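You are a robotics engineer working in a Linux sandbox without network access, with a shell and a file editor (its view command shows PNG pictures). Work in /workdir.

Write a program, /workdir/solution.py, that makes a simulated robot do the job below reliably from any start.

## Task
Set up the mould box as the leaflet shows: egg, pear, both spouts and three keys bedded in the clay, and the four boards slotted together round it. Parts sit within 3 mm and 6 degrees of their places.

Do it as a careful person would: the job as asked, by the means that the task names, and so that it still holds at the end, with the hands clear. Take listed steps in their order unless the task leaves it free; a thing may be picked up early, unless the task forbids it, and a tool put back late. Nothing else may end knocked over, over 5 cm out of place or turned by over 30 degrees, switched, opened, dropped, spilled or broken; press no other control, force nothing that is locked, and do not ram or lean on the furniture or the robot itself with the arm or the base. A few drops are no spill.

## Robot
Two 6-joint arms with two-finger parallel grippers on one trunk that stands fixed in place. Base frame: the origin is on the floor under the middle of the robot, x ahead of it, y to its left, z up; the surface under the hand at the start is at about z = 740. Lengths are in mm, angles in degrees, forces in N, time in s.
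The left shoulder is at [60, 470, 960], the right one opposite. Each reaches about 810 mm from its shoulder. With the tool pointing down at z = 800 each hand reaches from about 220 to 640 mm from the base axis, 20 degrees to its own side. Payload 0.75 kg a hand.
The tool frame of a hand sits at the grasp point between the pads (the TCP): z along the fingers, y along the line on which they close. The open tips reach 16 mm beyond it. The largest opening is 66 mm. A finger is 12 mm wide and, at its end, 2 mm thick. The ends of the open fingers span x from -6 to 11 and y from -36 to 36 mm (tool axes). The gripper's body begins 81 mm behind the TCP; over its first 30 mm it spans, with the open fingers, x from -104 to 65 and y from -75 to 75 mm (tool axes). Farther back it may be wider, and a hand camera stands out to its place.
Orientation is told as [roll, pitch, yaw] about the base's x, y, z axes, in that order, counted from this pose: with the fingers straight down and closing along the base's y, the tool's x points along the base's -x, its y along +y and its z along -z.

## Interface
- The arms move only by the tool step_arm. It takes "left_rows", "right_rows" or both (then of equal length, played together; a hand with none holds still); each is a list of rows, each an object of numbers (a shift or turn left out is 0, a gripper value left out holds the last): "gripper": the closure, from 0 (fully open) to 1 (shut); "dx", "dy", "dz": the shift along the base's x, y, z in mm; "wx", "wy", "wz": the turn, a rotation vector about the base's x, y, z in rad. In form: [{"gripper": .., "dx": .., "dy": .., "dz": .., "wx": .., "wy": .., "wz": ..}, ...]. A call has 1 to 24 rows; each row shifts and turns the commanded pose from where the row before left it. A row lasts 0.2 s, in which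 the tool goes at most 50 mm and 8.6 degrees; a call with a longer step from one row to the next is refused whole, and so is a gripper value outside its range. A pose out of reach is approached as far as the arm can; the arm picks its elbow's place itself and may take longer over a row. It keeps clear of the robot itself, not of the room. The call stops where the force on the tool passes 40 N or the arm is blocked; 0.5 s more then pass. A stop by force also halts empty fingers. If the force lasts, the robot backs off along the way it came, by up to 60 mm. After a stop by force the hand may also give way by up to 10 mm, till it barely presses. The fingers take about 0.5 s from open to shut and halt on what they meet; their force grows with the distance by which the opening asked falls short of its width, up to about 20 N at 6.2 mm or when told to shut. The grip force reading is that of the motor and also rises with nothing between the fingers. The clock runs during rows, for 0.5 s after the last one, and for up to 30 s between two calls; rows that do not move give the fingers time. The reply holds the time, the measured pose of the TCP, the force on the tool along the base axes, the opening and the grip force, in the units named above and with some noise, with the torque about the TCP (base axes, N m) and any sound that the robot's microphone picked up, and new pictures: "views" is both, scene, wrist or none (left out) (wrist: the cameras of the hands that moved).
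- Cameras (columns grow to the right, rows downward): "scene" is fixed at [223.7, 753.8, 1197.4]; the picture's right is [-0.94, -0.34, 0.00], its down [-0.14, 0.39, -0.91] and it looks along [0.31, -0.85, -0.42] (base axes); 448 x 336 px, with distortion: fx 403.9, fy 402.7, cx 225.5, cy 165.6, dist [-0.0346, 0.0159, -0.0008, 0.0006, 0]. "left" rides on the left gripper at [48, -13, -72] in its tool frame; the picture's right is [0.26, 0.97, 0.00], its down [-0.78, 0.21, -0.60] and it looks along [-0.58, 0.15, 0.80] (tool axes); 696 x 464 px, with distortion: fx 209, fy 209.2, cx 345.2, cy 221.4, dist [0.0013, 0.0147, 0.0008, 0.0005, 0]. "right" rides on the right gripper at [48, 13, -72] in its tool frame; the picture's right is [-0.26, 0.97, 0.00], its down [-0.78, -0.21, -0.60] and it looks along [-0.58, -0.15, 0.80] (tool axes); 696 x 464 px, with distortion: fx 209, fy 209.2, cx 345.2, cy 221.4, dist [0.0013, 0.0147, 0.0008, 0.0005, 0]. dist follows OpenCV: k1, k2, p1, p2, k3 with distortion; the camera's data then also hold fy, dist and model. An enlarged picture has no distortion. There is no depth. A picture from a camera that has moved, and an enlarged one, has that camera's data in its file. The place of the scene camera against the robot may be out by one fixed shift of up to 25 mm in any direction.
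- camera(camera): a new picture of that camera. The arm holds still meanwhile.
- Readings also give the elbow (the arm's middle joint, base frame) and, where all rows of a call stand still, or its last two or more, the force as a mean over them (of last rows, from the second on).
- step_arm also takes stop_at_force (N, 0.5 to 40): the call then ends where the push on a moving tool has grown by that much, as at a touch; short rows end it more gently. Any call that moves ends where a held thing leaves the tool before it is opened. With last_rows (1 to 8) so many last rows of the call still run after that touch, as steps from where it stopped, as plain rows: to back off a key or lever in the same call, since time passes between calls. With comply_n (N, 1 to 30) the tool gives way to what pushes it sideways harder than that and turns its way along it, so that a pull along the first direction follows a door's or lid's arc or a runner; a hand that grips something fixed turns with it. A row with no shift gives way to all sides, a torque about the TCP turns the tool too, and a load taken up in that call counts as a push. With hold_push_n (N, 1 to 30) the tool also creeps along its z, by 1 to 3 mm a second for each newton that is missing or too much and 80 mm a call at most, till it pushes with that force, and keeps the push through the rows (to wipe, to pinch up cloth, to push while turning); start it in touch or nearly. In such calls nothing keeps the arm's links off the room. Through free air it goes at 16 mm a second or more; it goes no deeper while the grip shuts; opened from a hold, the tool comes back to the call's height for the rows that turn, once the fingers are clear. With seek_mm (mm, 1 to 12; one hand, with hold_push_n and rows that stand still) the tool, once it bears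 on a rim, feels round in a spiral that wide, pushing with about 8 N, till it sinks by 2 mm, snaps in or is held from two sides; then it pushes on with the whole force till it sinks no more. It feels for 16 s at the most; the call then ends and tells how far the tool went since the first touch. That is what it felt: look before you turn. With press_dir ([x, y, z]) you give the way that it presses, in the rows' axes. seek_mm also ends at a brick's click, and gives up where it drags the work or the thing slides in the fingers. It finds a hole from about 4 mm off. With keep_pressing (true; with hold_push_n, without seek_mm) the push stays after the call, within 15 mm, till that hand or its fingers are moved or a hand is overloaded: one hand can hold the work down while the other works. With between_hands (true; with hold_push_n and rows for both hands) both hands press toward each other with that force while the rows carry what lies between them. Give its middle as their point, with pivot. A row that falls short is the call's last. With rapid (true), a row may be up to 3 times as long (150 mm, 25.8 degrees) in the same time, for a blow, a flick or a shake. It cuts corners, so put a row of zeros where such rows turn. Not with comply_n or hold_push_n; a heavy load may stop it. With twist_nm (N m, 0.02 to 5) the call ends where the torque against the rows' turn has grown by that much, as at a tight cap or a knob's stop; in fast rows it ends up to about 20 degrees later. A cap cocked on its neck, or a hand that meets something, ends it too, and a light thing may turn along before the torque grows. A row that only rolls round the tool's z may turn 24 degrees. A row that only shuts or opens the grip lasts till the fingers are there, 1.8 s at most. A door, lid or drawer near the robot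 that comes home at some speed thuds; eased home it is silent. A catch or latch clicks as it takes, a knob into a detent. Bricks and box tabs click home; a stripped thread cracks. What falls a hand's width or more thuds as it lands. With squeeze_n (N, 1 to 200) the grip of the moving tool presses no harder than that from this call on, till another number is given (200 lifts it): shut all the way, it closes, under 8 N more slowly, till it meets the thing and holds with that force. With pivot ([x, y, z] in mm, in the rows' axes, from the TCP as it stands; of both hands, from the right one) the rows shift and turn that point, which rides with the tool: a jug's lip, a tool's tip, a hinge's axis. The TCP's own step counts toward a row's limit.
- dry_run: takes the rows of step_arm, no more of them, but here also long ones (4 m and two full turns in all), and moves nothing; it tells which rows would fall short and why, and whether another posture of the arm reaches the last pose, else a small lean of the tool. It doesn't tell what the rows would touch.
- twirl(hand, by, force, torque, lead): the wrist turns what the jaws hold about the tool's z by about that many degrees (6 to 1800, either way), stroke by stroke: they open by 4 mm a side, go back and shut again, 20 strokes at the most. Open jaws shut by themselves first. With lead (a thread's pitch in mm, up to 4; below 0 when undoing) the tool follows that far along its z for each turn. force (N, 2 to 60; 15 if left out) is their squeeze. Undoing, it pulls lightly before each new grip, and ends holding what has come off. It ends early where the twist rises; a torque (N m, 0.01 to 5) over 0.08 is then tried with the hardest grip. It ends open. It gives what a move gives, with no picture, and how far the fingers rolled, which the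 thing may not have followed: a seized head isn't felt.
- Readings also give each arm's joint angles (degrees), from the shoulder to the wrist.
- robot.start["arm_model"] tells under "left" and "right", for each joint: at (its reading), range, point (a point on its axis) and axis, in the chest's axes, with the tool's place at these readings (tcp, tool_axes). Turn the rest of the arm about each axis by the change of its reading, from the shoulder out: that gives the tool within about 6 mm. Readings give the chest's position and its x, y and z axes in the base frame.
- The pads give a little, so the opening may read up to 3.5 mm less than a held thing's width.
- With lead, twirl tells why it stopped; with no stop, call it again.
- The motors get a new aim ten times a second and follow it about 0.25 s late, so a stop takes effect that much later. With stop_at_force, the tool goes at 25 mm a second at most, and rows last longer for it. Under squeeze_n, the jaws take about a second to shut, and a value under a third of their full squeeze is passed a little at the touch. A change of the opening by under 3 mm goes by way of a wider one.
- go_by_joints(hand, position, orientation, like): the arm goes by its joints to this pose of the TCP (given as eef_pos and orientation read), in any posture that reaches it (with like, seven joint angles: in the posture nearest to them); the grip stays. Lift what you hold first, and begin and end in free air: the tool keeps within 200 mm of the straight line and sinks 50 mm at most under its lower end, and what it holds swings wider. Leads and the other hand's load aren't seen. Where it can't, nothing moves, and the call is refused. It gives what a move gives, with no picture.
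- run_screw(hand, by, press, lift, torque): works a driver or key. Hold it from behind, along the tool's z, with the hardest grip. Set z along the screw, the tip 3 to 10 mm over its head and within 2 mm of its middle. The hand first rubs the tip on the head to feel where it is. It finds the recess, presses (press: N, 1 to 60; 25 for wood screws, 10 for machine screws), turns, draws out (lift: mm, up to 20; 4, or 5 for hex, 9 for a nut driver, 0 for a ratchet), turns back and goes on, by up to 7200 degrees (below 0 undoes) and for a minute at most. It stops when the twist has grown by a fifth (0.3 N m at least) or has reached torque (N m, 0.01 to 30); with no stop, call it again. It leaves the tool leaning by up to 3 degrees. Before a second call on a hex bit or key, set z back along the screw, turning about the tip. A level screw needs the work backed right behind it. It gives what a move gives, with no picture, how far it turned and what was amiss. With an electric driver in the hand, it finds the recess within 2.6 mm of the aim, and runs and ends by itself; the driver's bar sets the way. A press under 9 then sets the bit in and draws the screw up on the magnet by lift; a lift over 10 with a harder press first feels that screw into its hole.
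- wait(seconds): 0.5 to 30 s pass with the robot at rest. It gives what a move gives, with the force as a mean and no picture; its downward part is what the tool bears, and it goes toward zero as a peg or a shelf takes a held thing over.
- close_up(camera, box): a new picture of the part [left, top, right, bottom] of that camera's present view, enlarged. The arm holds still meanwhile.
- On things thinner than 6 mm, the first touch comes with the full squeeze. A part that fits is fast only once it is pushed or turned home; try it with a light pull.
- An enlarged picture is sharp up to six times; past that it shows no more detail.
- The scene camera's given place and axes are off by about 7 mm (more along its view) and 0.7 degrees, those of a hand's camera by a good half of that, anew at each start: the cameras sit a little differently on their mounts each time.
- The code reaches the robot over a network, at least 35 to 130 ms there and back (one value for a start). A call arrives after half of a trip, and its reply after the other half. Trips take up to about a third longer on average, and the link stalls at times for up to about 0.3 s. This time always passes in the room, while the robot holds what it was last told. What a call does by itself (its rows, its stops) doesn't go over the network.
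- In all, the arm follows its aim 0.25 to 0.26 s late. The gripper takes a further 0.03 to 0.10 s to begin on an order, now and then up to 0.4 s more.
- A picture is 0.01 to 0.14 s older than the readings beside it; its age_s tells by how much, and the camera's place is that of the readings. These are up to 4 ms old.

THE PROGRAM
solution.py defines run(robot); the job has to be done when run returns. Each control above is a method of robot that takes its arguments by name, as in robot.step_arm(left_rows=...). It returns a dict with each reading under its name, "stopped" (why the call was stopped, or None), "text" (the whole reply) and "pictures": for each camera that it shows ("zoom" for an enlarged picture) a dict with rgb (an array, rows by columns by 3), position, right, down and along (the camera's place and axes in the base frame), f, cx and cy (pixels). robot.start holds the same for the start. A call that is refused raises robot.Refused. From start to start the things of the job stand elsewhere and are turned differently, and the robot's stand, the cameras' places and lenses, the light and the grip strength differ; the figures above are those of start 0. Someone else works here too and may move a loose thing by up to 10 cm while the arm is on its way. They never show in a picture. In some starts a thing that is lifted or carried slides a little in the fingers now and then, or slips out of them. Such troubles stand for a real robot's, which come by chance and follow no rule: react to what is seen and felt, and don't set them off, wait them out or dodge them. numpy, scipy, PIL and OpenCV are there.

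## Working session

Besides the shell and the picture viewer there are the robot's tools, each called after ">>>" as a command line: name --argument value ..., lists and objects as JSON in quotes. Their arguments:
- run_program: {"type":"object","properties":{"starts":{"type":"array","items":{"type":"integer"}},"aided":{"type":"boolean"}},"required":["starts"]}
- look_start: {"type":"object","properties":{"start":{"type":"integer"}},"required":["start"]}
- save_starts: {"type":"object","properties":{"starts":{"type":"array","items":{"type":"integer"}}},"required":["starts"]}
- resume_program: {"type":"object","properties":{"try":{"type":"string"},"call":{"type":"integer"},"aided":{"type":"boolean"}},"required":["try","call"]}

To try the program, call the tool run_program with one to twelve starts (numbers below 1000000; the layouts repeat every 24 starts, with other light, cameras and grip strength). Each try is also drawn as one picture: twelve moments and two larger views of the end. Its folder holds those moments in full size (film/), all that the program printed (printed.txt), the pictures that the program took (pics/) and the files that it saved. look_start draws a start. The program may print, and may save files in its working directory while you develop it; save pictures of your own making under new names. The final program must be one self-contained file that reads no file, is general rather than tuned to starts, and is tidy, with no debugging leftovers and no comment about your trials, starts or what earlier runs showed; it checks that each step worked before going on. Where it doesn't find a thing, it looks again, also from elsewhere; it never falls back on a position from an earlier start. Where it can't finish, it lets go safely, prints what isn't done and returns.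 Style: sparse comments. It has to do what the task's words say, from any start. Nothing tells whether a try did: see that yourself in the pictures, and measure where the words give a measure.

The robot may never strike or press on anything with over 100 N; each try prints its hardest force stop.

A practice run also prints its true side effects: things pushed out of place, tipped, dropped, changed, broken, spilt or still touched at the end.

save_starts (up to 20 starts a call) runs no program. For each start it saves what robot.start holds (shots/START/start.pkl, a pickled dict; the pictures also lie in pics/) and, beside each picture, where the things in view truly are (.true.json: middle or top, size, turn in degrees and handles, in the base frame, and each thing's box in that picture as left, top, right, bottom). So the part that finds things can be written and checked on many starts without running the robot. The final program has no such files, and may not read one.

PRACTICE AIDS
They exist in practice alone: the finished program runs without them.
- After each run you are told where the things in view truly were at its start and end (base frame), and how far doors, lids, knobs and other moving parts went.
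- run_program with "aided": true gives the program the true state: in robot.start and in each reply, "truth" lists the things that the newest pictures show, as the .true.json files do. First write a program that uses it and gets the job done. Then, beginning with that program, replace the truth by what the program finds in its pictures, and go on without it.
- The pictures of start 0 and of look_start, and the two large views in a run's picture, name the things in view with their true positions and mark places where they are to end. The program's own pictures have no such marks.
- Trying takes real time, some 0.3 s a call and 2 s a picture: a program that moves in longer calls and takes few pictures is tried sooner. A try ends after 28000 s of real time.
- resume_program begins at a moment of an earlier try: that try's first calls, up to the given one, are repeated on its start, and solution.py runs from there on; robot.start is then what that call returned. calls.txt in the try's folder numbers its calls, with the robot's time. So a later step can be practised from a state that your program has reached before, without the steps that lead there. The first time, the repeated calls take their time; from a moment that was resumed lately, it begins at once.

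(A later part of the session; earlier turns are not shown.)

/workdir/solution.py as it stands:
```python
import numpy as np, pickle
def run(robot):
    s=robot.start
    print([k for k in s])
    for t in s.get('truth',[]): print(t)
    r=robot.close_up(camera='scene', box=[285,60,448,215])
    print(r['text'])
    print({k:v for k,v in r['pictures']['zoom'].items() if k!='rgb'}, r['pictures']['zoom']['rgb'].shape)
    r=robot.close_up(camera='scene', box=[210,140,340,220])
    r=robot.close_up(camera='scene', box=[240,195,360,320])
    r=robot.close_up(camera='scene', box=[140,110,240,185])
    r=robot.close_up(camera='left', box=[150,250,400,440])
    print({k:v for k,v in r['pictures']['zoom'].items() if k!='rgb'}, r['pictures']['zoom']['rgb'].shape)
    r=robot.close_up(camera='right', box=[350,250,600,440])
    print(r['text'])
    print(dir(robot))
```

```bash
cd /workdir; ls runs/004_start1 runs/004_start1/*/; cat runs/004_start1/calls.txt; head -c 1500 runs/004_start1/printed.txt
```

```text
runs/004_start1:
calls.txt
film
film.png
pics
printed.txt
solution.py

runs/004_start1/film/:
00_0s.png
01_0s.png
02_0s.png
03_0s.png
04_0s.png
05_0s.png
06_1s.png
07_1s.png
08_1s.png
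09_1s.png
10_1s.png
11_1s.png

runs/004_start1/pics/:
000_left.json
000_left.png
000_right.json
000_right.png
000_scene.json
000_scene.png
001_zoom.json
001_zoom.png
002_zoom.json
002_zoom.png
003_zoom.json
003_zoom.png
004_zoom.json
004_zoom.png
005_zoom.json
005_zoom.png
006_zoom.json
006_zoom.png
1 0.1 s close_up
2 0.2 s close_up
3 0.3 s close_up
4 0.4 s close_up
5 0.5 s close_up
6 0.6 s close_up
['stopped', 'text', 'time_s', 'left_eef_pos', 'left_orientation', 'left_ft_force', 'left_moment', 'left_finger_gap', 'left_finger_force', 'left_joint angles', 'left_elbow', 'right_eef_pos', 'right_orientation', 'right_ft_force', 'right_moment', 'right_finger_gap', 'right_finger_force', 'right_joint angles', 'right_elbow', 'chest position', 'chest axes', 'truth', 'pictures', 'arm_model']
{'name': 'mould board', 'centre': [552.0, -1.0, 763.0], 'size': [220.0, 200.0, 46.0], 'yaw': 10.0, 'tilt': 0, 'foot_top_z': [740.0, 786.0]}
{'name': 'clay egg', 'centre': [383.0, -418.0, 759.0], 'size': [40.0, 52.0, 40.0], 'yaw': -84.0, 'tilt': 17, 'foot_top_z': [730.0, 787.0]}
{'name': 'pouring spout', 'centre': [473.0, -239.0, 774.0], 'size': [26.0, 27.0, 26.0], 'yaw': -98.0, 'tilt': 0, 'foot_top_z': [761.0, 787.0]}
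{'name': 'clay pear', 'centre': [332.0, -150.0, 757.0], 'size': [42.0, 56.0, 42.0], 'yaw': -146.0, 'tilt': 35, 'foot_top_z': [720.0, 793.0]}
{'name': 'pouring spout', 'centre': [457.0, -348.0, 774.0], 'size': [26.0, 27.0, 26.0], 'yaw': -98.0, 'tilt': 0, 'foot_top_z': [761.0, 787.0]}
{'name': 'mould key', 'centre': [523.0, -458.0, 753.0], 'size': [19.0, 19.0, 26.0], 'yaw': 113.0, 'tilt': 0, 'foot_top_z': [740.0, 765.0]}
{'name': 'mould key', 'centre': [552.0, -399.0, 753.0], 'size': [19.0, 19.0, 26.0], 'yaw': 125.0, 'tilt': 0, 'foot_top_z': [740.0, 765.0]}
{'name': 'mould key', 'centre': [670.0, -228.0, 753.0], 'size': [19.0, 19.0, 26.0], 'yaw': 128.0, 'tilt': 0, 'foot_top_z': [74
```

View /workdir/runs/004_start1/film.png

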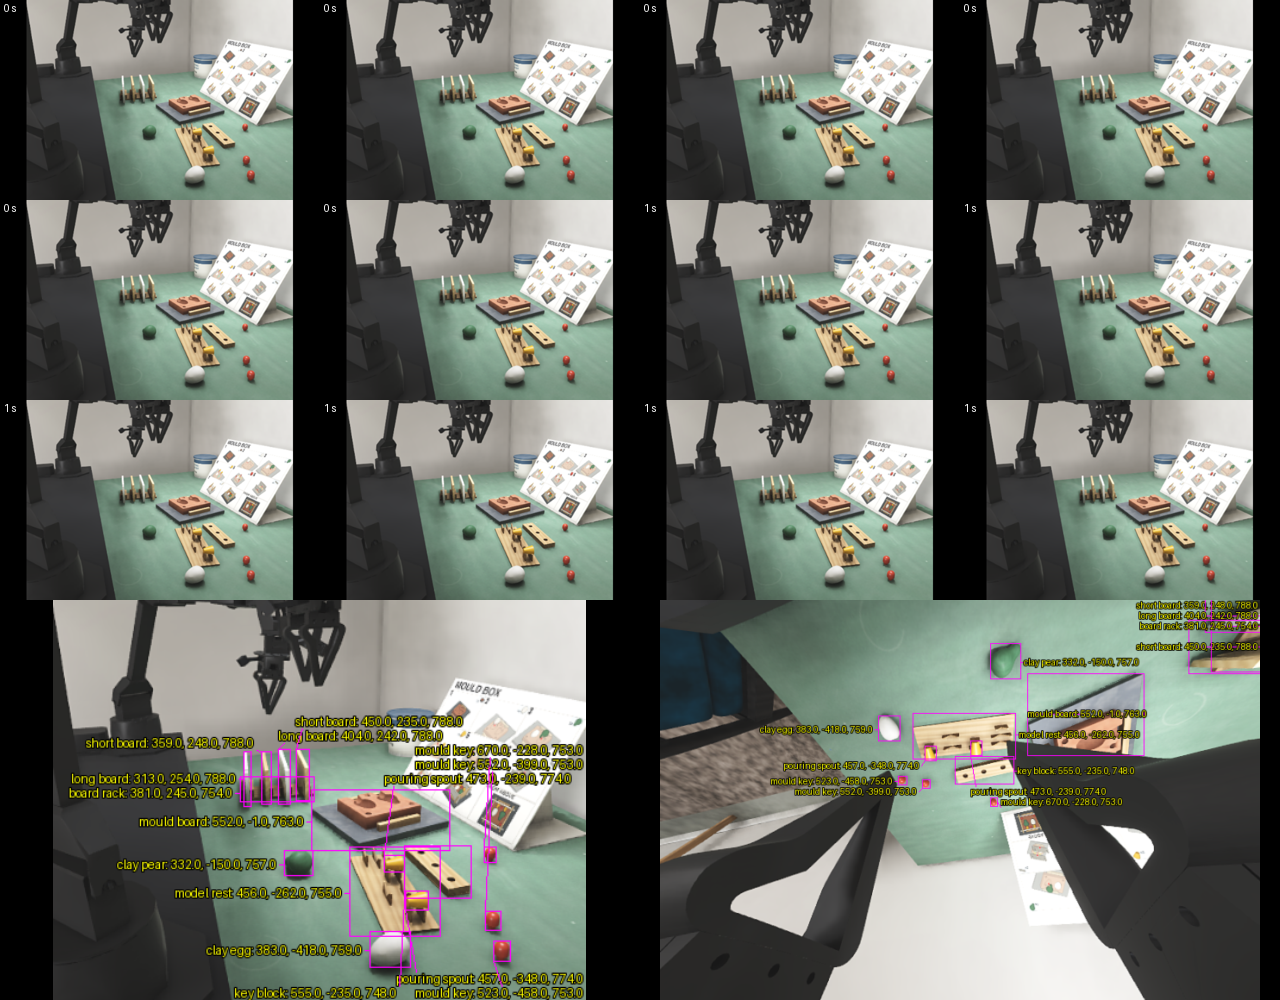

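```bash
cd /workdir; cat > grid.py <<'E'
import cv2,numpy as np,sys
def grid(files,cols,out,scale=1.0,label=True):
    ims=[cv2.imread(f) if isinstance(f,str) else f for f in files]
    if scale!=1: ims=[cv2.resize(i,None,fx=scale,fy=scale,interpolation=cv2.INTER_CUBIC if scale>1 else cv2.INTER_AREA) for i in ims]
    h=max(i.shape[0] for i in ims); w=max(i.shape[1] for i in ims)
    rows=(len(ims)+cols-1)//cols
    g=np.zeros((rows*h,cols*w,3),np.uint8)
    for k,i in enumerate(ims):
        y,x=(k//cols)*h,(k%cols)*w
        g[y:y+i.shape[0],x:x+i.shape[1]]=i
        if label and isinstance(files[k],str): cv2.putText(g,files[k].split('/')[-1][:-4],(x+3,y+14),0,0.5,(0,255,255),1)
    cv2.imwrite(out,g)
if __name__=='__main__':
    grid(sys.argv[3:],int(sys.argv[1]),'v/a.png',float(sys.argv[2]))
E
python3 grid.py 3 1 runs/004_start1/pics/*zoom.png
```

```text
(no output)
```

View /workdir/v/a.png

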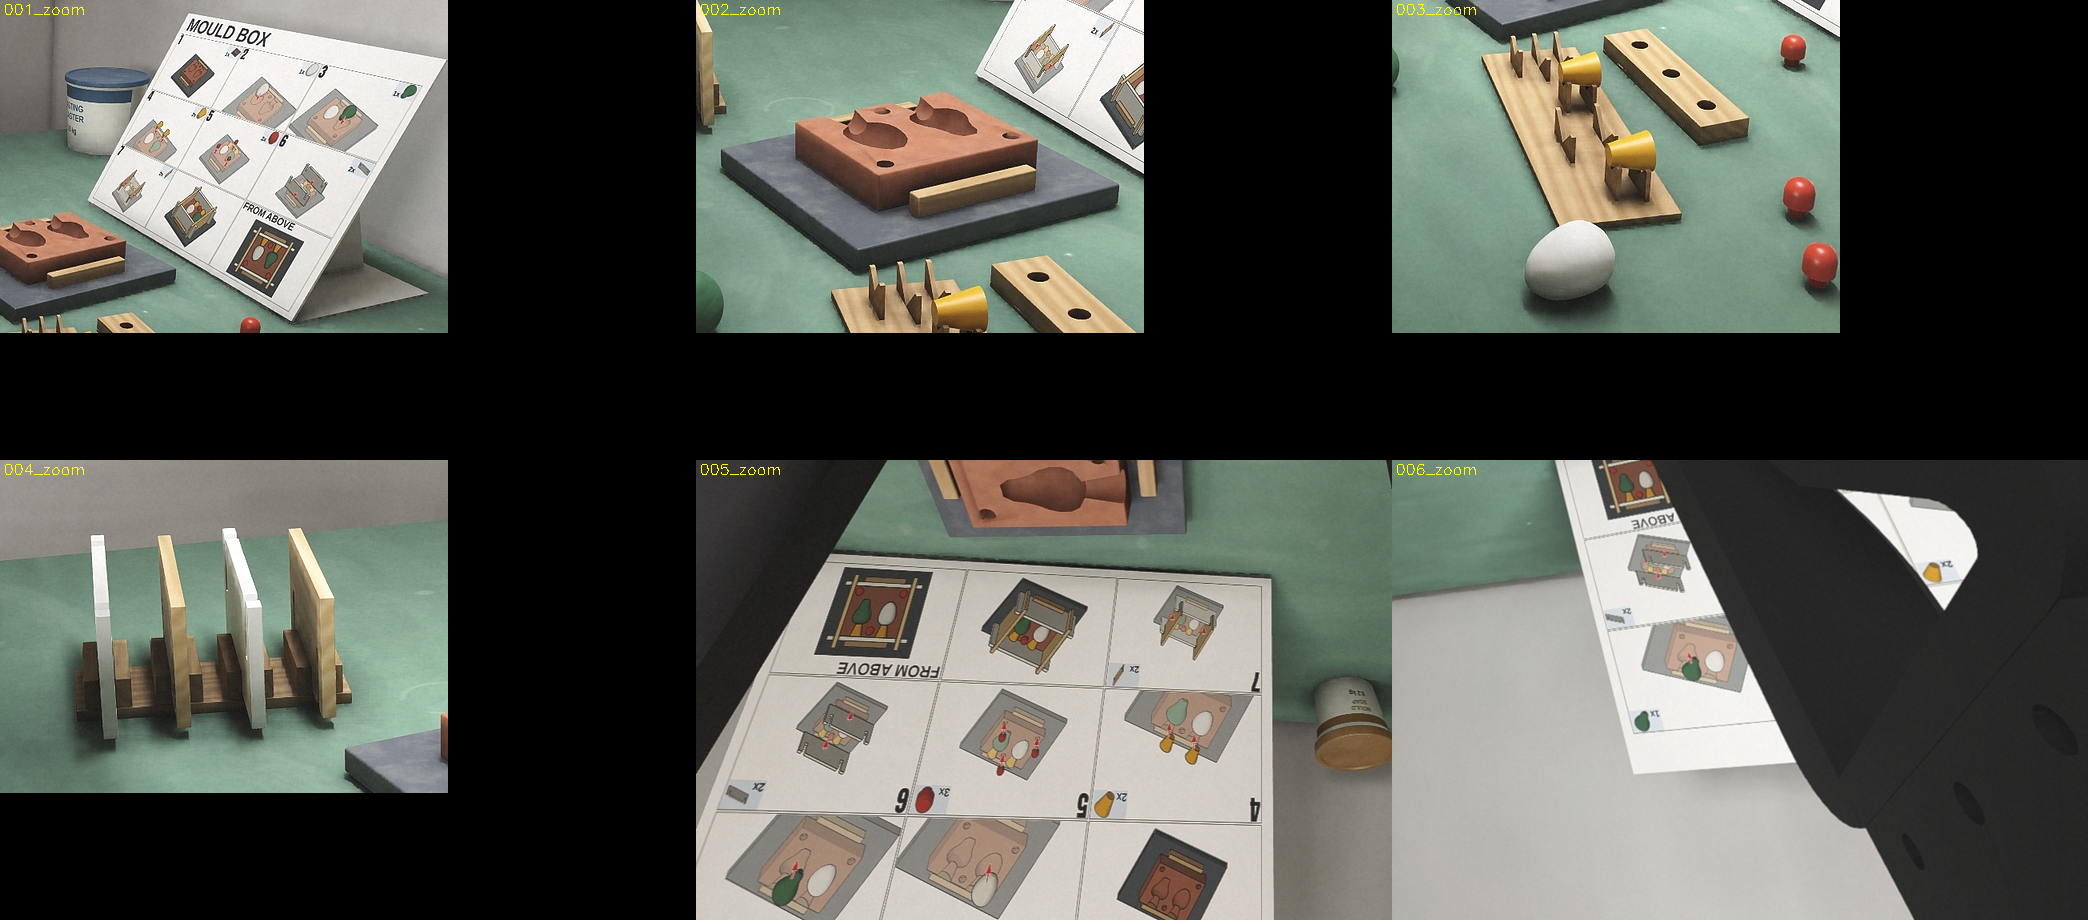

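```bash
cd /workdir; mkdir -p dev; cat > dev/base0.py <<'E'
import numpy as np, pickle, time
from scipy.spatial.transform import Rotation as Rot
DOWN=np.diag([-1.,1,-1])
def rpy2R(o): return Rot.from_euler('xyz',o,degrees=True).as_matrix()@DOWN
def R2rpy(R): return Rot.from_matrix(R@DOWN).as_euler('xyz',degrees=True)
def rot(axis,deg):
    a=np.asarray(axis,float); return Rot.from_rotvec(a/np.linalg.norm(a)*np.radians(deg)).as_matrix()
def tool(yaw,lean=0,lean_dir=None):
    R=rot([0,0,1],yaw)@DOWN
    d=np.radians(yaw if lean_dir is None else lean_dir)
    return rot([np.sin(d),-np.cos(d),0],lean)@R
class B:
    def __init__(s,robot):
        s.r=robot; s.last=robot.start; s.log=[('start',{},robot.start)]
    def call(s,name,**k):
        r=getattr(s.r,name)(**k)
        s.log.append((name,k,r))
        if 'left_eef_pos' in r: s.last=r
        return r
    def pose(s,h): return np.array(s.last[h+'_eef_pos']),rpy2R(s.last[h+'_orientation'])
    def rel(s,h,d,w=(0,0,0),step=35,astep=0.13,grip=None,pad=0,**k):
        d=np.array(d,float); w=np.array(w,float)
        n=max(1,int(np.ceil(max(np.linalg.norm(d)/step,np.linalg.norm(w)/astep))))
        row=dict(zip(('dx','dy','dz','wx','wy','wz'),map(float,np.r_[d,w]/n)))
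        if grip is not None: row['gripper']=grip
        rows=[row]*n+[{'dx':0.}]*pad
        while rows:
            kk=dict(k)
            if len(rows)>24: kk.pop('views',None)
            r=s.call('step_arm',**{h+'_rows':rows[:24]},**kk); rows=rows[24:]
            if r['stopped']: print('STOP',r['stopped']); break
        return r
    def go(s,h,p,R,**k):
        p0,R0=s.pose(h)
        r=s.rel(h,np.array(p)-p0,Rot.from_matrix(R@R0.T).as_rotvec(),**k)
        p1,R1=s.pose(h)
        print(h,'t',r['time_s'],'err',np.round(p1-p,1),np.round(np.degrees(Rot.from_matrix(R1@R.T).as_rotvec()),1),'F',r[h+'_ft_force'],r[h+'_joint angles'])
        return r
    def save(s):
        pickle.dump(s.log,open('log.pkl','wb'))
E
cat dev/base0.py - > solution.py <<'E'
def run(robot):
    b=B(robot)
    try:
        b.go('left',[330,330,1050],tool(0))
        # camera looks along tool(-0.58,..,0.8)
        r=b.go('right',[480,-130,950],tool(45,0),pad=2,views='wrist')
        print(r['text'])
        for i in range(3):
            r=b.rel('right',[0,0,0]); print(b.pose('right')[0],r['right_orientation'])
        for i in range(6):
            r=b.rel('right',[0,1,0]); print('y+1',b.pose('right')[0],r['right_orientation'],r['right_ft_force'])
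        for i in range(6):
            r=b.rel('right',[0,-1,0]); print('y-1',b.pose('right')[0],r['right_orientation'],r['right_ft_force'])
        for i in range(6):
            r=b.rel('right',[0,0,1]); print('z+1',b.pose('right')[0],r['right_orientation'],r['right_ft_force'])
        for i in range(6):
            r=b.rel('right',[0,0,-1]); print('z-1',b.pose('right')[0],r['right_orientation'],r['right_ft_force'])
        r=b.go('right',[560,-30,900],tool(45,25),pad=2,views='wrist')
        r=b.go('right',[570,0,860],tool(10,30,42),pad=2,views='wrist')
        r=b.go('right',[570,0,860],tool(100,30,42),pad=2,views='wrist')
        r=b.go('right',[500,-80,850],tool(45,10),pad=2,views='wrist')
        r=b.go('right',[600,-100,1000],tool(0,45,20),pad=2,views='both')
        print(r['text'])
        r=b.call('dry_run',right_rows=[{'dx':300.}])
        print(r)
    finally:
        b.save()
E
```

```text
(no output)
```

>>> run_program --starts '[1]' --aided true

```text
start 1: the program ran to its end; ended at 39 s after 35 calls; force stops 0; side effects: none; picture: runs/005_start1/film.png
truly, at the start (base frame, mm): mould board middle [552.0, -1.0, 763.0], turned 10.0 degrees; clay egg middle [383.0, -418.0, 759.0], turned -84.0 degrees; pouring spout middle [473.0, -239.0, 774.0], turned -98.0 degrees; clay pear middle [332.0, -150.0, 757.0], turned -146.0 degrees; pouring spout middle [457.0, -348.0, 774.0], turned -98.0 degrees; mould key middle [523.0, -458.0, 753.0], turned 113.0 degrees; mould key middle [552.0, -399.0, 753.0], turned 125.0 degrees; mould key middle [670.0, -228.0, 753.0], turned 128.0 degrees; long board middle [313.0, 254.0, 788.0], turned -98.0 degrees; short board middle [359.0, 248.0, 788.0], turned -98.0 degrees; long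 board middle [404.0, 242.0, 788.0], turned -98.0 degrees; short board middle [450.0, 235.0, 788.0], turned -98.0 degrees; board rack middle [381.0, 245.0, 754.0], turned -98.0 degrees; model rest middle [456.0, -262.0, 755.0], turned -98.0 degrees; key block middle [555.0, -235.0, 748.0], turned -90.0 degrees
truly, at the end (base frame, mm): mould board middle [552.0, -1.0, 763.0], turned 10.0 degrees; clay egg middle [383.0, -418.0, 759.0], turned -84.0 degrees; pouring spout middle [473.0, -239.0, 774.0], turned -98.0 degrees; clay pear middle [332.0, -150.0, 757.0], turned -146.0 degrees; pouring spout middle [457.0, -348.0, 774.0], turned -98.0 degrees; mould key middle [523.0, -458.0, 753.0], turned 113.0 degrees; mould key middle [552.0, -399.0, 753.0], turned 125.0 degrees; mould key middle [670.0, -228.0, 753.0], turned 128.0 degrees; long board middle [313.0, 254.0, 788.0], turned -98.0 degrees; short board middle [359.0, 248.0, 788.0], turned -98.0 degrees; long board middle [404.0, 242.0, 788.0], turned -98.0 degrees; short board middle [450.0, 235.0, 788.0], turned -98.0 degrees; leaflet middle [814.0, 3.0, 873.0], turned -86.0 degrees; key block middle [555.0, -235.0, 748.0], turned -90.0 degrees; board rack middle [381.0, 245.0, 754.0], turned -98.0 degrees; model rest middle [456.0, -262.0, 755.0], turned -98.0 degrees
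 degrees; no clear posture reaches the last pose from here)', 'right hand would fall short': 'row 1 (row 1: the arm is stretched; short by 235.0 mm and 0.0 degrees; no clear posture reaches the last pose from here)', 'truth': [{'name': 'mould board', 'centre': [552.0, -1.0, 763.0], 'size': [220.0, 200.0, 46.0], 'yaw': 10.0, 'tilt': 0, 'foot_top_z': [740.0, 786.0]}, {'name': 'clay egg', 'centre': [383.0, -418.0, 759.0], 'size': [40.0, 52.0, 40.0], 'yaw': -84.0, 'tilt': 17, 'foot_top_z': [730.0, 787.0]}, {'name': 'pouring spout', 'centre': [473.0, -239.0, 774.0], 'size': [26.0, 27.0, 26.0], 'yaw': -98.0, 'tilt': 0, 'foot_top_z': [761.0, 787.0]}, {'name': 'clay pear', 'centre': [332.0, -150.0, 757.0], 'size': [42.0, 56.0, 42.0], 'yaw': -146.0, 'tilt': 35, 'foot_top_z': [720.0, 793.0]}, {'name': 'pouring spout', 'centre': [457.0, -348.0, 774.0], 'size': [26.0, 27.0, 26.0], 'yaw': -98.0, 'tilt': 0, 'foot_top_z': [761.0, 787.0]}, {'name': 'mould key', 'centre': [523.0, -458.0, 753.0], 'size': [19.0, 19.0, 26.0], 'yaw': 113.0, 'tilt': 0, 'foot_top_z': [740.0, 765.0]}, {'name': 'mould key', 'centre': [552.0, -399.0, 753.0], 'size': [19.0, 19.0, 26.0], 'yaw': 125.0, 'tilt': 0, 'foot_top_z': [740.0, 765.0]}, {'name': 'mould key', 'centre': [670.0, -228.0, 753.0], 'size': [19.0, 19.0, 26.0], 'yaw': 128.0, 'tilt': 0, 'foot_top_z': [740.0, 765.0]}, {'name': 'long board', 'centre': [313.0, 254.0, 788.0], 'size': [188.0, 9.0, 80.0], 'yaw': -98.0, 'tilt': 0, 'foot_top_z': [748.0, 828.0]}, {'name': 'short board', 'centre': [359.0, 248.0, 788.0], 'size': [168.0, 9.0, 80.0], 'yaw': -98.0, 'tilt': 0, 'foot_top_z': [748.0, 828.0]}, {'name': 'long board', 'centre': [404.0, 242.0, 788.0], 'size': [188.0, 9.0, 80.0], 'yaw': -98.0, 'tilt': 0, 'foot_top_z': [748.0, 828.0]}, {'name': 'short board',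 'centre': [450.0, 235.0, 788.0], 'size': [168.0, 9.0, 80.0], 'yaw': -98.0, 'tilt': 0, 'foot_top_z': [748.0, 828.0]}, {'name': 'leaflet', 'centre': [814.0, 3.0, 873.0], 'size': [420.0, 193.0, 265.0], 'yaw': -86.0, 'tilt': 0, 'foot_top_z': [740.0, 1005.0]}, {'name': 'key block', 'centre': [555.0, -235.0, 748.0], 'size': [150.0, 40.0, 16.0], 'yaw': -90.0, 'tilt': 0, 'foot_top_z': [740.0, 756.0]}, {'name': 'board rack', 'centre': [381.0, 245.0, 754.0], 'size': [80.0, 180.0, 28.0], 'yaw': -98.0, 'tilt': 0, 'foot_top_z': [740.0, 768.0]}, {'name': 'model rest', 'centre': [456.0, -262.0, 755.0], 'size': [230.0, 80.0, 30.0], 'yaw': -98.0, 'tilt': 0, 'foot_top_z': [740.0, 770.0]}], 'pictures': {}}
```

```bash
cd /workdir; cut -c1-420 runs/005_start1/printed.txt | grep -v '^truth'; ls runs/005_start1 runs/005_start1/pics;  python3 grid.py 3 1 runs/005_start1/pics/0{0[1-9],[1-9]?}_right.png
```

```text
left t 2.2 err [ 2.2 -3.3  3.8] [-0.3 -0.   0.3] F [2.8, -1.2, 1.3] [27.6, -9.8, 0.0, 102.2, 0.3, 87.6, 27.8]
right t 4.6 err [-4.7 -0.6 -3.9] [ 0.1  0.9 -0. ] F [-6.8, -4.5, -1.6] [39.0, 40.0, 0.0, 51.0, 0.6, 89.6, -6.1]
time_s: 4.6
left_eef_pos: [330.8, 327.1, 1053.3]
left_orientation: [-0.4, 0.2, 0.1]
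left_ft_force: [2.5, -1.3, 1.4]
left_mean force: [2.61, -2.04, 1.07]
left_moment: [0.04, 0.0, 0.04]
left_finger_gap: 65.9
left_finger_force: 0.1
left_joint angles: [27.5, -10.0, 0.0, 102.5, 0.5, 87.6, 27.6]
left_elbow: [66.0, 467.1, 1266.1]
right_eef_pos: [475.3, -130.6, 946.1]
right_orientation: [0.7, 0.6, 45.0]
right_ft_force: [-6.8, -4.5, -1.6]
right_mean force: [-5.83, -4.11, -1.54]
right_moment: [0.05, -0.01, -0.04]
right_finger_gap: 65.9
right_finger_force: 0.1
right_joint angles: [39.0, 40.0, 0.0, 51.0, 0.6, 89.6, -6.1]
right_elbow: [245.1, -319.9, 1150.9]
right joints allow a turn about the tool's z of: [180.0, -160.0]
chest position: [-0.1, -0.0, 960.0]
chest axes: [[1.0, 0.0, 0.0], [0.0, 1.0, 0.0], [0.0, 0.0, 1.0]]
[ 475.4 -130.6  946.2] [0.7, 0.5, 45.0]
[ 475.5 -130.6  946.3] [0.7, 0.5, 45.0]
[ 475.6 -130.6  946.3] [0.7, 0.5, 45.0]
y+1 [ 476.2 -130.3  946.4] [0.7, 0.5, 45.0] [-6.5, -5.6, -1.7]
y+1 [ 476.3 -130.2  946.3] [0.7, 0.5, 45.0] [-5.7, -4.5, -1.0]
y+1 [ 477.4 -129.3  946.5] [0.7, 0.5, 45.0] [-5.8, -5.0, -1.0]
y+1 [ 477.8 -129.   946.2] [0.7, 0.5, 45.0] [-6.4, -5.4, -0.9]
y+1 [ 477.7 -129.   946.2] [0.7, 0.6, 45.0] [-5.8, -5.4, -2.5]
y+1 [ 478.3 -128.7  946.4] [0.7, 0.6, 45.0] [-6.3, -4.9, -1.7]
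y-1 [ 478.3 -128.6  946.4] [0.7, 0.6, 45.0] [-4.4, -4.5, -2.1]
y-1 [ 478.4 -128.5  946.4] [0.7, 0.6, 45.0] [-1.5, -1.3, -0.1]
y-1 [ 478.8 -128.   946.3] [0.7, 0.4, 45.0] [-0.2, 0.1, 0.5]
y-1 [ 479.  -127.8  945.9] [0.6, 0.3, 45.0] [1.8, 3.1, 0.8]
y-1 [ 478.5 -128.3  943.4] [0.7, 0.5, 45.0] [3.5, 3.7, 1.1]
y-1 [ 477.6 -129.1  940.9] [0.7, 0.8, 45.0] [4.8, 4.1, 0.9]
z+1 [ 477.6 -129.2  940.7] [0.7, 0.8, 45.0] [2.9, 3.1, -0.5]
z+1 [ 476.8 -130.   940.9] [0.7, 1.1, 45.0] [-0.2, 0.6, -0.9]
z+1 [ 476.6 -130.3  941. ] [0.7, 1.2, 45.0] [0.4, 1.7, -0.5]
z+1 [ 475.9 -130.5  941.1] [0.8, 1.5, 45.0] [-1.9, -0.3, -1.7]
z+1 [ 475.8 -130.6  941.4] [0.8, 1.5, 45.0] [-1.8, -0.9, -2.0]
z+1 [ 475.8 -130.9  942.6] [0.8, 1.5, 45.0] [-2.6, -2.3, -0.5]
z-1 [ 476.1 -130.7  943.3] [0.8, 1.4, 45.0] [-0.6, 0.5, -1.6]
z-1 [ 476.9 -130.4  943.7] [0.7, 1.1, 45.0] [2.6, 2.6, 0.7]
z-1 [ 477.3 -130.2  943.8] [0.7, 1.0, 45.0] [2.5, 1.3, 1.5]
z-1 [ 477.8 -129.7  943.8] [0.7, 0.8, 45.0] [4.8, 4.1, 1.4]
z-1 [ 477.9 -129.6  942.8] [0.7, 0.7, 45.0] [4.8, 4.1, 0.9]
z-1 [ 477.8 -130.   941.3] [0.7, 0.8, 45.0] [5.1, 5.0, 1.4]
right t 28.0 err [ 1.1 -8.6 -0.2] [-0.2  0.3 -0.2] F [-7.1, -6.6, 0.2] [40.1, 54.3, 0.0, 36.8, 2.3, 64.4, -5.3]
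right t 30.1 err [-0.2  2.2 -0.9] [-1.  -0.8 -0.4] F [-5.8, -6.5, 0.3] [43.4, 63.9, 0.0, 27.3, -2.4, 59.0, 34.1]
right t 33.7 err [-4.1  5.9  1.1] [0.1 2.8 0.8] F [-2.9, -1.4, 0.4] [42.8, 70.0, 0.0, 14.1, 1.8, 67.9, -57.8]
right t 36.3 err [-0.7 -0.5 -8.5] [-2.2 -0.1  0.6] F [6.5, 5.0, -1.3] [41.9, 49.2, 0.0, 54.7, -1.1, 67.6, -3.6]
right t 38.9 err [ 2.9  3.3 -7.9] [-1.2  0.3 -0.6] F [3.7, 2.8, -0.9] [38.7, 36.8, 0.0, 58.7, -20.5, 43.8, 48.5]
time_s: 38.9
left_eef_pos: [329.6, 328.3, 1053.3]
left_orientation: [-0.4, 0.2, 0.1]
left_ft_force: [1.0, -0.7, 0.1]
left_mean force: [0.75, -0.58, 0.25]
left_moment: [-0.01, -0.03, 0.02]
left_finger_gap: 65.9
left_finger_force: 0.1
left_joint angles: [27.4, -10.3, 0.0, 102.8, 0.5, 87.6, 27.5]
left_elbow: [64.0, 468.0, 1265.9]
right_eef_pos: [602.9, -96.7, 992.1]
right_orientation: [17.3, -41.5, -6.8]
right_ft_force: [3.7, 2.8, -0.9]
right_mean force: [2.13, 2.01, -1.02]
right_moment: [-0.06, 0.05, -0.02]
right_finger_gap: 65.9
right_finger_force: 0.1
right_joint angles: [38.7, 36.8, 0.0, 58.7, -20.5, 43.8, 48.5]
right_elbow: [236.9, -328.0, 1164.2]
right joints allow a turn about the tool's z of: [120.0, -220.0]
chest position: [-0.1, -0.0, 960.0]
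chest axes: [[1.0, 0.0, 0.0], [0.0, 1.0, 0.0], [0.0, 0.0, 1.0]]
{'stopped': None, 'text': 'right hand would fall short: row 1 (row 1: the arm is stretched; short by 235.0 mm and 0.0 degrees; no clear posture reaches the last pose from here)', 'right hand would fall short': 'row 1 (row 1: the arm is stretched; short by 235.0 mm and 0.0 degrees; no clear posture reaches the last pose from here)', 'truth': [{'name': 'mould board', 'centre': [552.0, -1.0, 763.0], 'size': [220.0, 200.
runs/005_start1:
calls.txt
film
film.png
log.pkl
pics
printed.txt
solution.py

runs/005_start1/pics:
000_left.json
000_left.png
000_right.json
000_right.png
000_scene.json
000_scene.png
002_right.json
002_right.png
034_right.json
034_right.png
036_right.json
036_right.png
037_right.json
037_right.png
039_right.json
039_right.png
040_right.json
040_right.png
040_scene.json
040_scene.png
```

View /workdir/v/a.png

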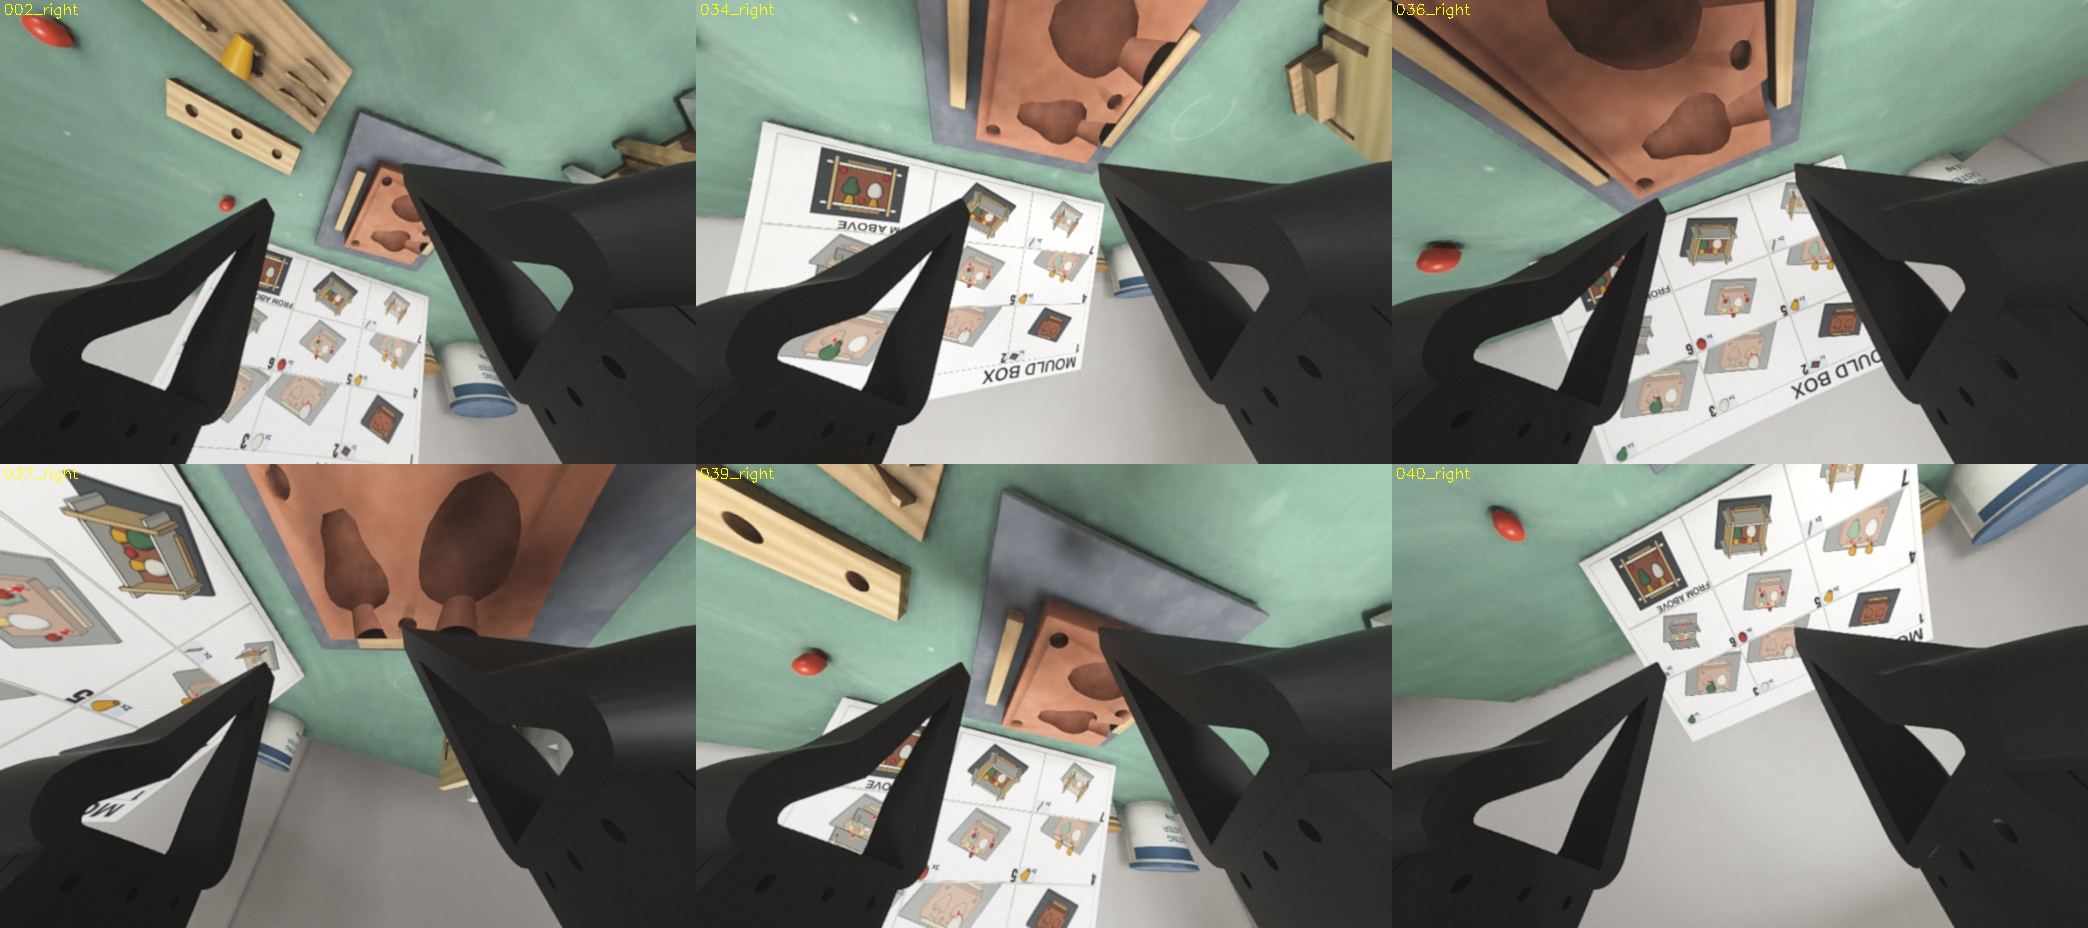

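```bash
cd /workdir; cat >> dev/base0.py <<'E'
    def zoom_at(s,h,P,half):
        pic=s.call('camera',camera=h)['pictures'][h]
        return s.zoom_pic(h,pic,P,half)
    def zoom_pic(s,h,pic,P,half):
        d=np.array(P)-pic['position']; z=d@pic['along']
        u=pic['cx']+pic['f']*(d@pic['right'])/z; v=pic['cy']+pic['f']*(d@pic['down'])/z
        w=half*pic['f']/z; hh=w*2/3
        u=np.clip(u,w,696-w); v=np.clip(v,hh,464-hh)
        return s.call('close_up',camera=h,box=[int(u-w),int(v-hh),int(u+w),int(v+hh)])
    def look(s,h,P,dist,az,el,half,off=18):
        # view P from azimuth az (viewing direction), el below the horizontal
        R=tool(az,90-el-off)
        d=np.array([np.cos(np.radians(az))*np.cos(np.radians(el)),np.sin(np.radians(az))*np.cos(np.radians(el)),-np.sin(np.radians(el))])
        p=np.array(P)-dist*d-R@np.array([48,13 if h=='right' else -13,-72])
        print('look',np.round(p))
        r=s.go(h,p,R,pad=2,views='wrist')
        if half: s.zoom_pic(h,r['pictures'][h],P,half)
        return r['pictures'][h]
E
cat dev/base0.py - > solution.py <<'E'
def run(robot):
    b=B(robot)
    try:
        b.go('left',[330,330,1050],tool(0))
        M=np.array([552,-1,780.])
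        pic=b.look('right',[790,0,870],300,10,35,0)
        for y in (-120,0,120):
            b.zoom_pic('right',pic,[800,y,880],130)
        for y in (-120,0,120):
            b.zoom_pic('right',pic,[750,y,800],100)
        b.look('right',M,260,10,65,190)
        b.look('right',M,200,40,60,130)
        b.look('right',M,200,100,60,130)
        b.look('right',M,200,100,45,130)
        b.look('right',[470,-290,765],200,0,75,130)
        b.look('right',[457,-348,774],150,0,85,50)
        b.look('right',[457,-348,774],170,80,50,50)
        b.look('right',[552,-399,753],150,0,45,30)
        b.look('right',[383,-418,759],170,0,88,60)
        b.look('right',[332,-150,757],170,30,88,60)
        b.go('right',[350,-350,1000],tool(0))
        b.look('left',[381,245,790],300,-8,80,170)
        b.look('left',[313,254,790],250,-8,50,150)
        b.look('left',[381,245,800],220,-98,55,130)
        b.look('left',M,250,-50,50,150)
        b.look('left',M,220,-80,50,130)
    finally:
        b.save()
E
```

```text
(no output)
```

>>> run_program --starts '[1]'

```text
start 1: the program ran to its end; ended at 43 s after 39 calls; force stops 0; side effects: none; picture: runs/006_start1/film.png
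truly, at the start (base frame, mm): mould board middle [552.0, -1.0, 763.0], turned 10.0 degrees; clay egg middle [383.0, -418.0, 759.0], turned -84.0 degrees; pouring spout middle [473.0, -239.0, 774.0], turned -98.0 degrees; clay pear middle [332.0, -150.0, 757.0], turned -146.0 degrees; pouring spout middle [457.0, -348.0, 774.0], turned -98.0 degrees; mould key middle [523.0, -458.0, 753.0], turned 113.0 degrees; mould key middle [552.0, -399.0, 753.0], turned 125.0 degrees; mould key middle [670.0, -228.0, 753.0], turned 128.0 degrees; long board middle [313.0, 254.0, 788.0], turned -98.0 degrees; short board middle [359.0, 248.0, 788.0], turned -98.0 degrees; long board middle [404.0, 242.0, 788.0], turned -98.0 degrees; short board middle [450.0, 235.0, 788.0], turned -98.0 degrees; board rack middle [381.0, 245.0, 754.0], turned -98.0 degrees; model rest middle [456.0, -262.0, 755.0], turned -98.0 degrees; key block middle [555.0, -235.0, 748.0], turned -90.0 degrees
truly, at the end (base frame, mm): mould board middle [552.0, -1.0, 763.0], turned 10.0 degrees; clay egg middle [383.0, -418.0, 759.0], turned -84.0 degrees; pouring spout middle [473.0, -239.0, 774.0], turned -98.0 degrees; clay pear middle [332.0, -150.0, 757.0], turned -146.0 degrees; pouring spout middle [457.0, -348.0, 774.0], turned -98.0 degrees; mould key middle [523.0, -458.0, 753.0], turned 113.0 degrees; mould key middle [552.0, -399.0, 753.0], turned 125.0 degrees; mould key middle [670.0, -228.0, 753.0], turned 128.0 degrees; long board middle [313.0, 254.0, 788.0], turned -98.0 degrees; short board middle [359.0, 248.0, 788.0], turned -98.0 degrees; long board middle [404.0, 242.0, 788.0], turned -98.0 degrees; short board middle [450.0, 235.0, 788.0], turned -98.0 degrees; leaflet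 middle [814.0, 3.0, 873.0], turned -86.0 degrees; board rack middle [381.0, 245.0, 754.0], turned -98.0 degrees; model rest middle [456.0, -262.0, 755.0], turned -98.0 degrees; key block middle [555.0, -235.0, 748.0], turned -90.0 degrees
left t 2.3 err [ 1.6 -3.7  3.5] [-0.5  0.1  0. ] F [2.9, -1.5, 1.2] [27.5, -9.9, 0.0, 102.3, 0.5, 87.6, 27.5]
look [ 631.  -41. 1013.]
right t 4.8 err [-59.4 -46.2   8.1] [-1.   8.6 -2.2] F [-2.5, -2.3, -0.2] [41.4, 53.8, 0.0, 15.0, -15.0, 87.0, 31.3]
look [502. -23. 950.]
right t 6.2 err [ 62.3 -59.3  65. ] [  3.1 -19.6  -1.8] F [-2.2, -2.0, 0.1] [42.1, 54.7, 0.0, 14.1, -14.6, 88.5, 31.3]
look [531. -35. 893.]
right t 8.1 err [ 2.  -9.5 15.4] [ 1.6 -1.4 -4.9] F [2.6, 1.1, 0.2] [42.4, 62.1, 0.0, 17.5, -1.4, 86.5, 7.2]
look [571. -36. 893.]
right t 9.1 err [-40.9  -5.5  15.8] [  2.1  -0.1 -60.9] F [-3.2, -4.2, 0.3] [42.4, 62.7, 0.0, 16.3, -0.2, 87.2, 3.2]
look [576. -64. 879.]
right t 11.0 err [-18.9   7.7   9.5] [ -4.7   2.9 -23.4] F [-4.1, -2.7, -0.1] [34.7, 65.0, 0.0, 17.2, 16.7, 82.8, -41.2]
look [ 462. -303.  884.]
right t 14.4 err [0.9 1.9 0.5] [-1.3  0.3  1.2] F [5.3, 1.9, -1.5] [22.7, 24.1, 0.0, 90.7, 0.0, 68.8, 21.6]
look [ 474. -361.  842.]
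right t 16.1 err [-2.8 -1.7  7.5] [-0.1 -0.7 -0.9] F [-5.0, -1.7, -0.1] [13.2, 30.4, 0.0, 88.2, 3.0, 73.5, 12.9]
look [ 463. -387.  855.]
right t 19.6 err [ 3.5  0.5 -3.3] [1.  1.4 0.4] F [3.3, 0.1, -1.7] [0.9, 20.6, 0.0, 107.0, 28.6, 53.2, -96.8]
look [ 521. -412.  817.]
right t 23.0 err [-3.4 -4.7  2.9] [-1.6  0.8 -0.4] F [-3.9, -0.5, 0.6] [9.1, 22.0, 0.0, 114.4, -17.7, 18.8, 24.5]
look [ 403. -431.  846.]
right t 25.3 err [0.6 4.8 2. ] [ 0.1 -0.1  0.3] F [-4.2, 0.3, 0.1] [6.3, 20.5, 0.0, 106.2, 1.8, 69.2, 5.0]
look [ 356. -151.  844.]
right t 28.0 err [ 4.1 -5.4 -0.9] [ 0.1  0.  -0.2] F [-3.3, -4.3, 0.3] [44.4, 34.8, 0.0, 82.3, 4.2, 78.5, 13.1]
right t 30.4 err [ 2.2  8.9 -0.1] [ 0.  -0.1  0.7] F [3.8, 2.3, 0.7] [23.8, -6.3, 0.0, 108.8, -0.1, 77.5, 23.1]
look [ 368.  260. 1007.]
left t 32.0 err [-2.   4.1 -1. ] [-0.1 -0.4  0.6] F [-3.5, 2.2, -1.9] [32.2, 7.2, 0.0, 91.6, 3.2, 88.2, 24.4]
look [226. 279. 933.]
left t 34.1 err [ 1.9 -3.2  5. ] [ 0.2 -0.2 -0.9] F [1.7, -2.7, 1.1] [62.9, -22.7, 0.0, 139.9, -23.1, 51.9, 66.5]
look [402. 302. 925.]
left t 37.6 err [-3.4  1.1 -2.7] [-0.1  1.7  0.4] F [-3.6, 1.5, -0.7] [17.2, 8.1, 0.0, 108.7, 19.4, 63.3, -89.0]
look [505.  76. 923.]
left t 40.3 err [ 1.   3.4 -7.3] [ 1.5  0.1 -0.2] F [-6.1, 4.1, -0.9] [40.4, 37.1, 0.0, 64.6, 3.1, 57.7, -11.2]
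look [553.  70. 900.]
left t 42.4 err [-1.1 -3.2 -0.9] [-0.2  0.7  0.3] F [-7.3, 5.5, -0.4] [34.4, 56.2, 0.0, 32.6, 16.5, 76.4, -47.1]
```

```bash
cd /workdir; ls runs/006_start1/pics/*.png | xargs -n1 basename | tr '\n' ' '; python3 grid.py 3 1 $(ls runs/006_start1/pics/*zoom.png | head -9)
```

```text
000_left.png 000_right.png 000_scene.png 002_right.png 003_zoom.png 004_zoom.png 005_zoom.png 007_zoom.png 008_zoom.png 009_zoom.png 010_right.png 011_zoom.png 012_right.png 013_zoom.png 014_right.png 015_zoom.png 016_right.png 018_zoom.png 019_right.png 020_zoom.png 021_right.png 023_zoom.png 024_right.png 025_zoom.png 026_right.png 028_zoom.png 029_right.png 030_zoom.png 031_right.png 033_zoom.png 035_left.png 036_zoom.png 037_left.png 039_zoom.png 040_left.png 041_zoom.png 042_left.png 044_zoom.png 045_left.png 046_zoom.png 
```

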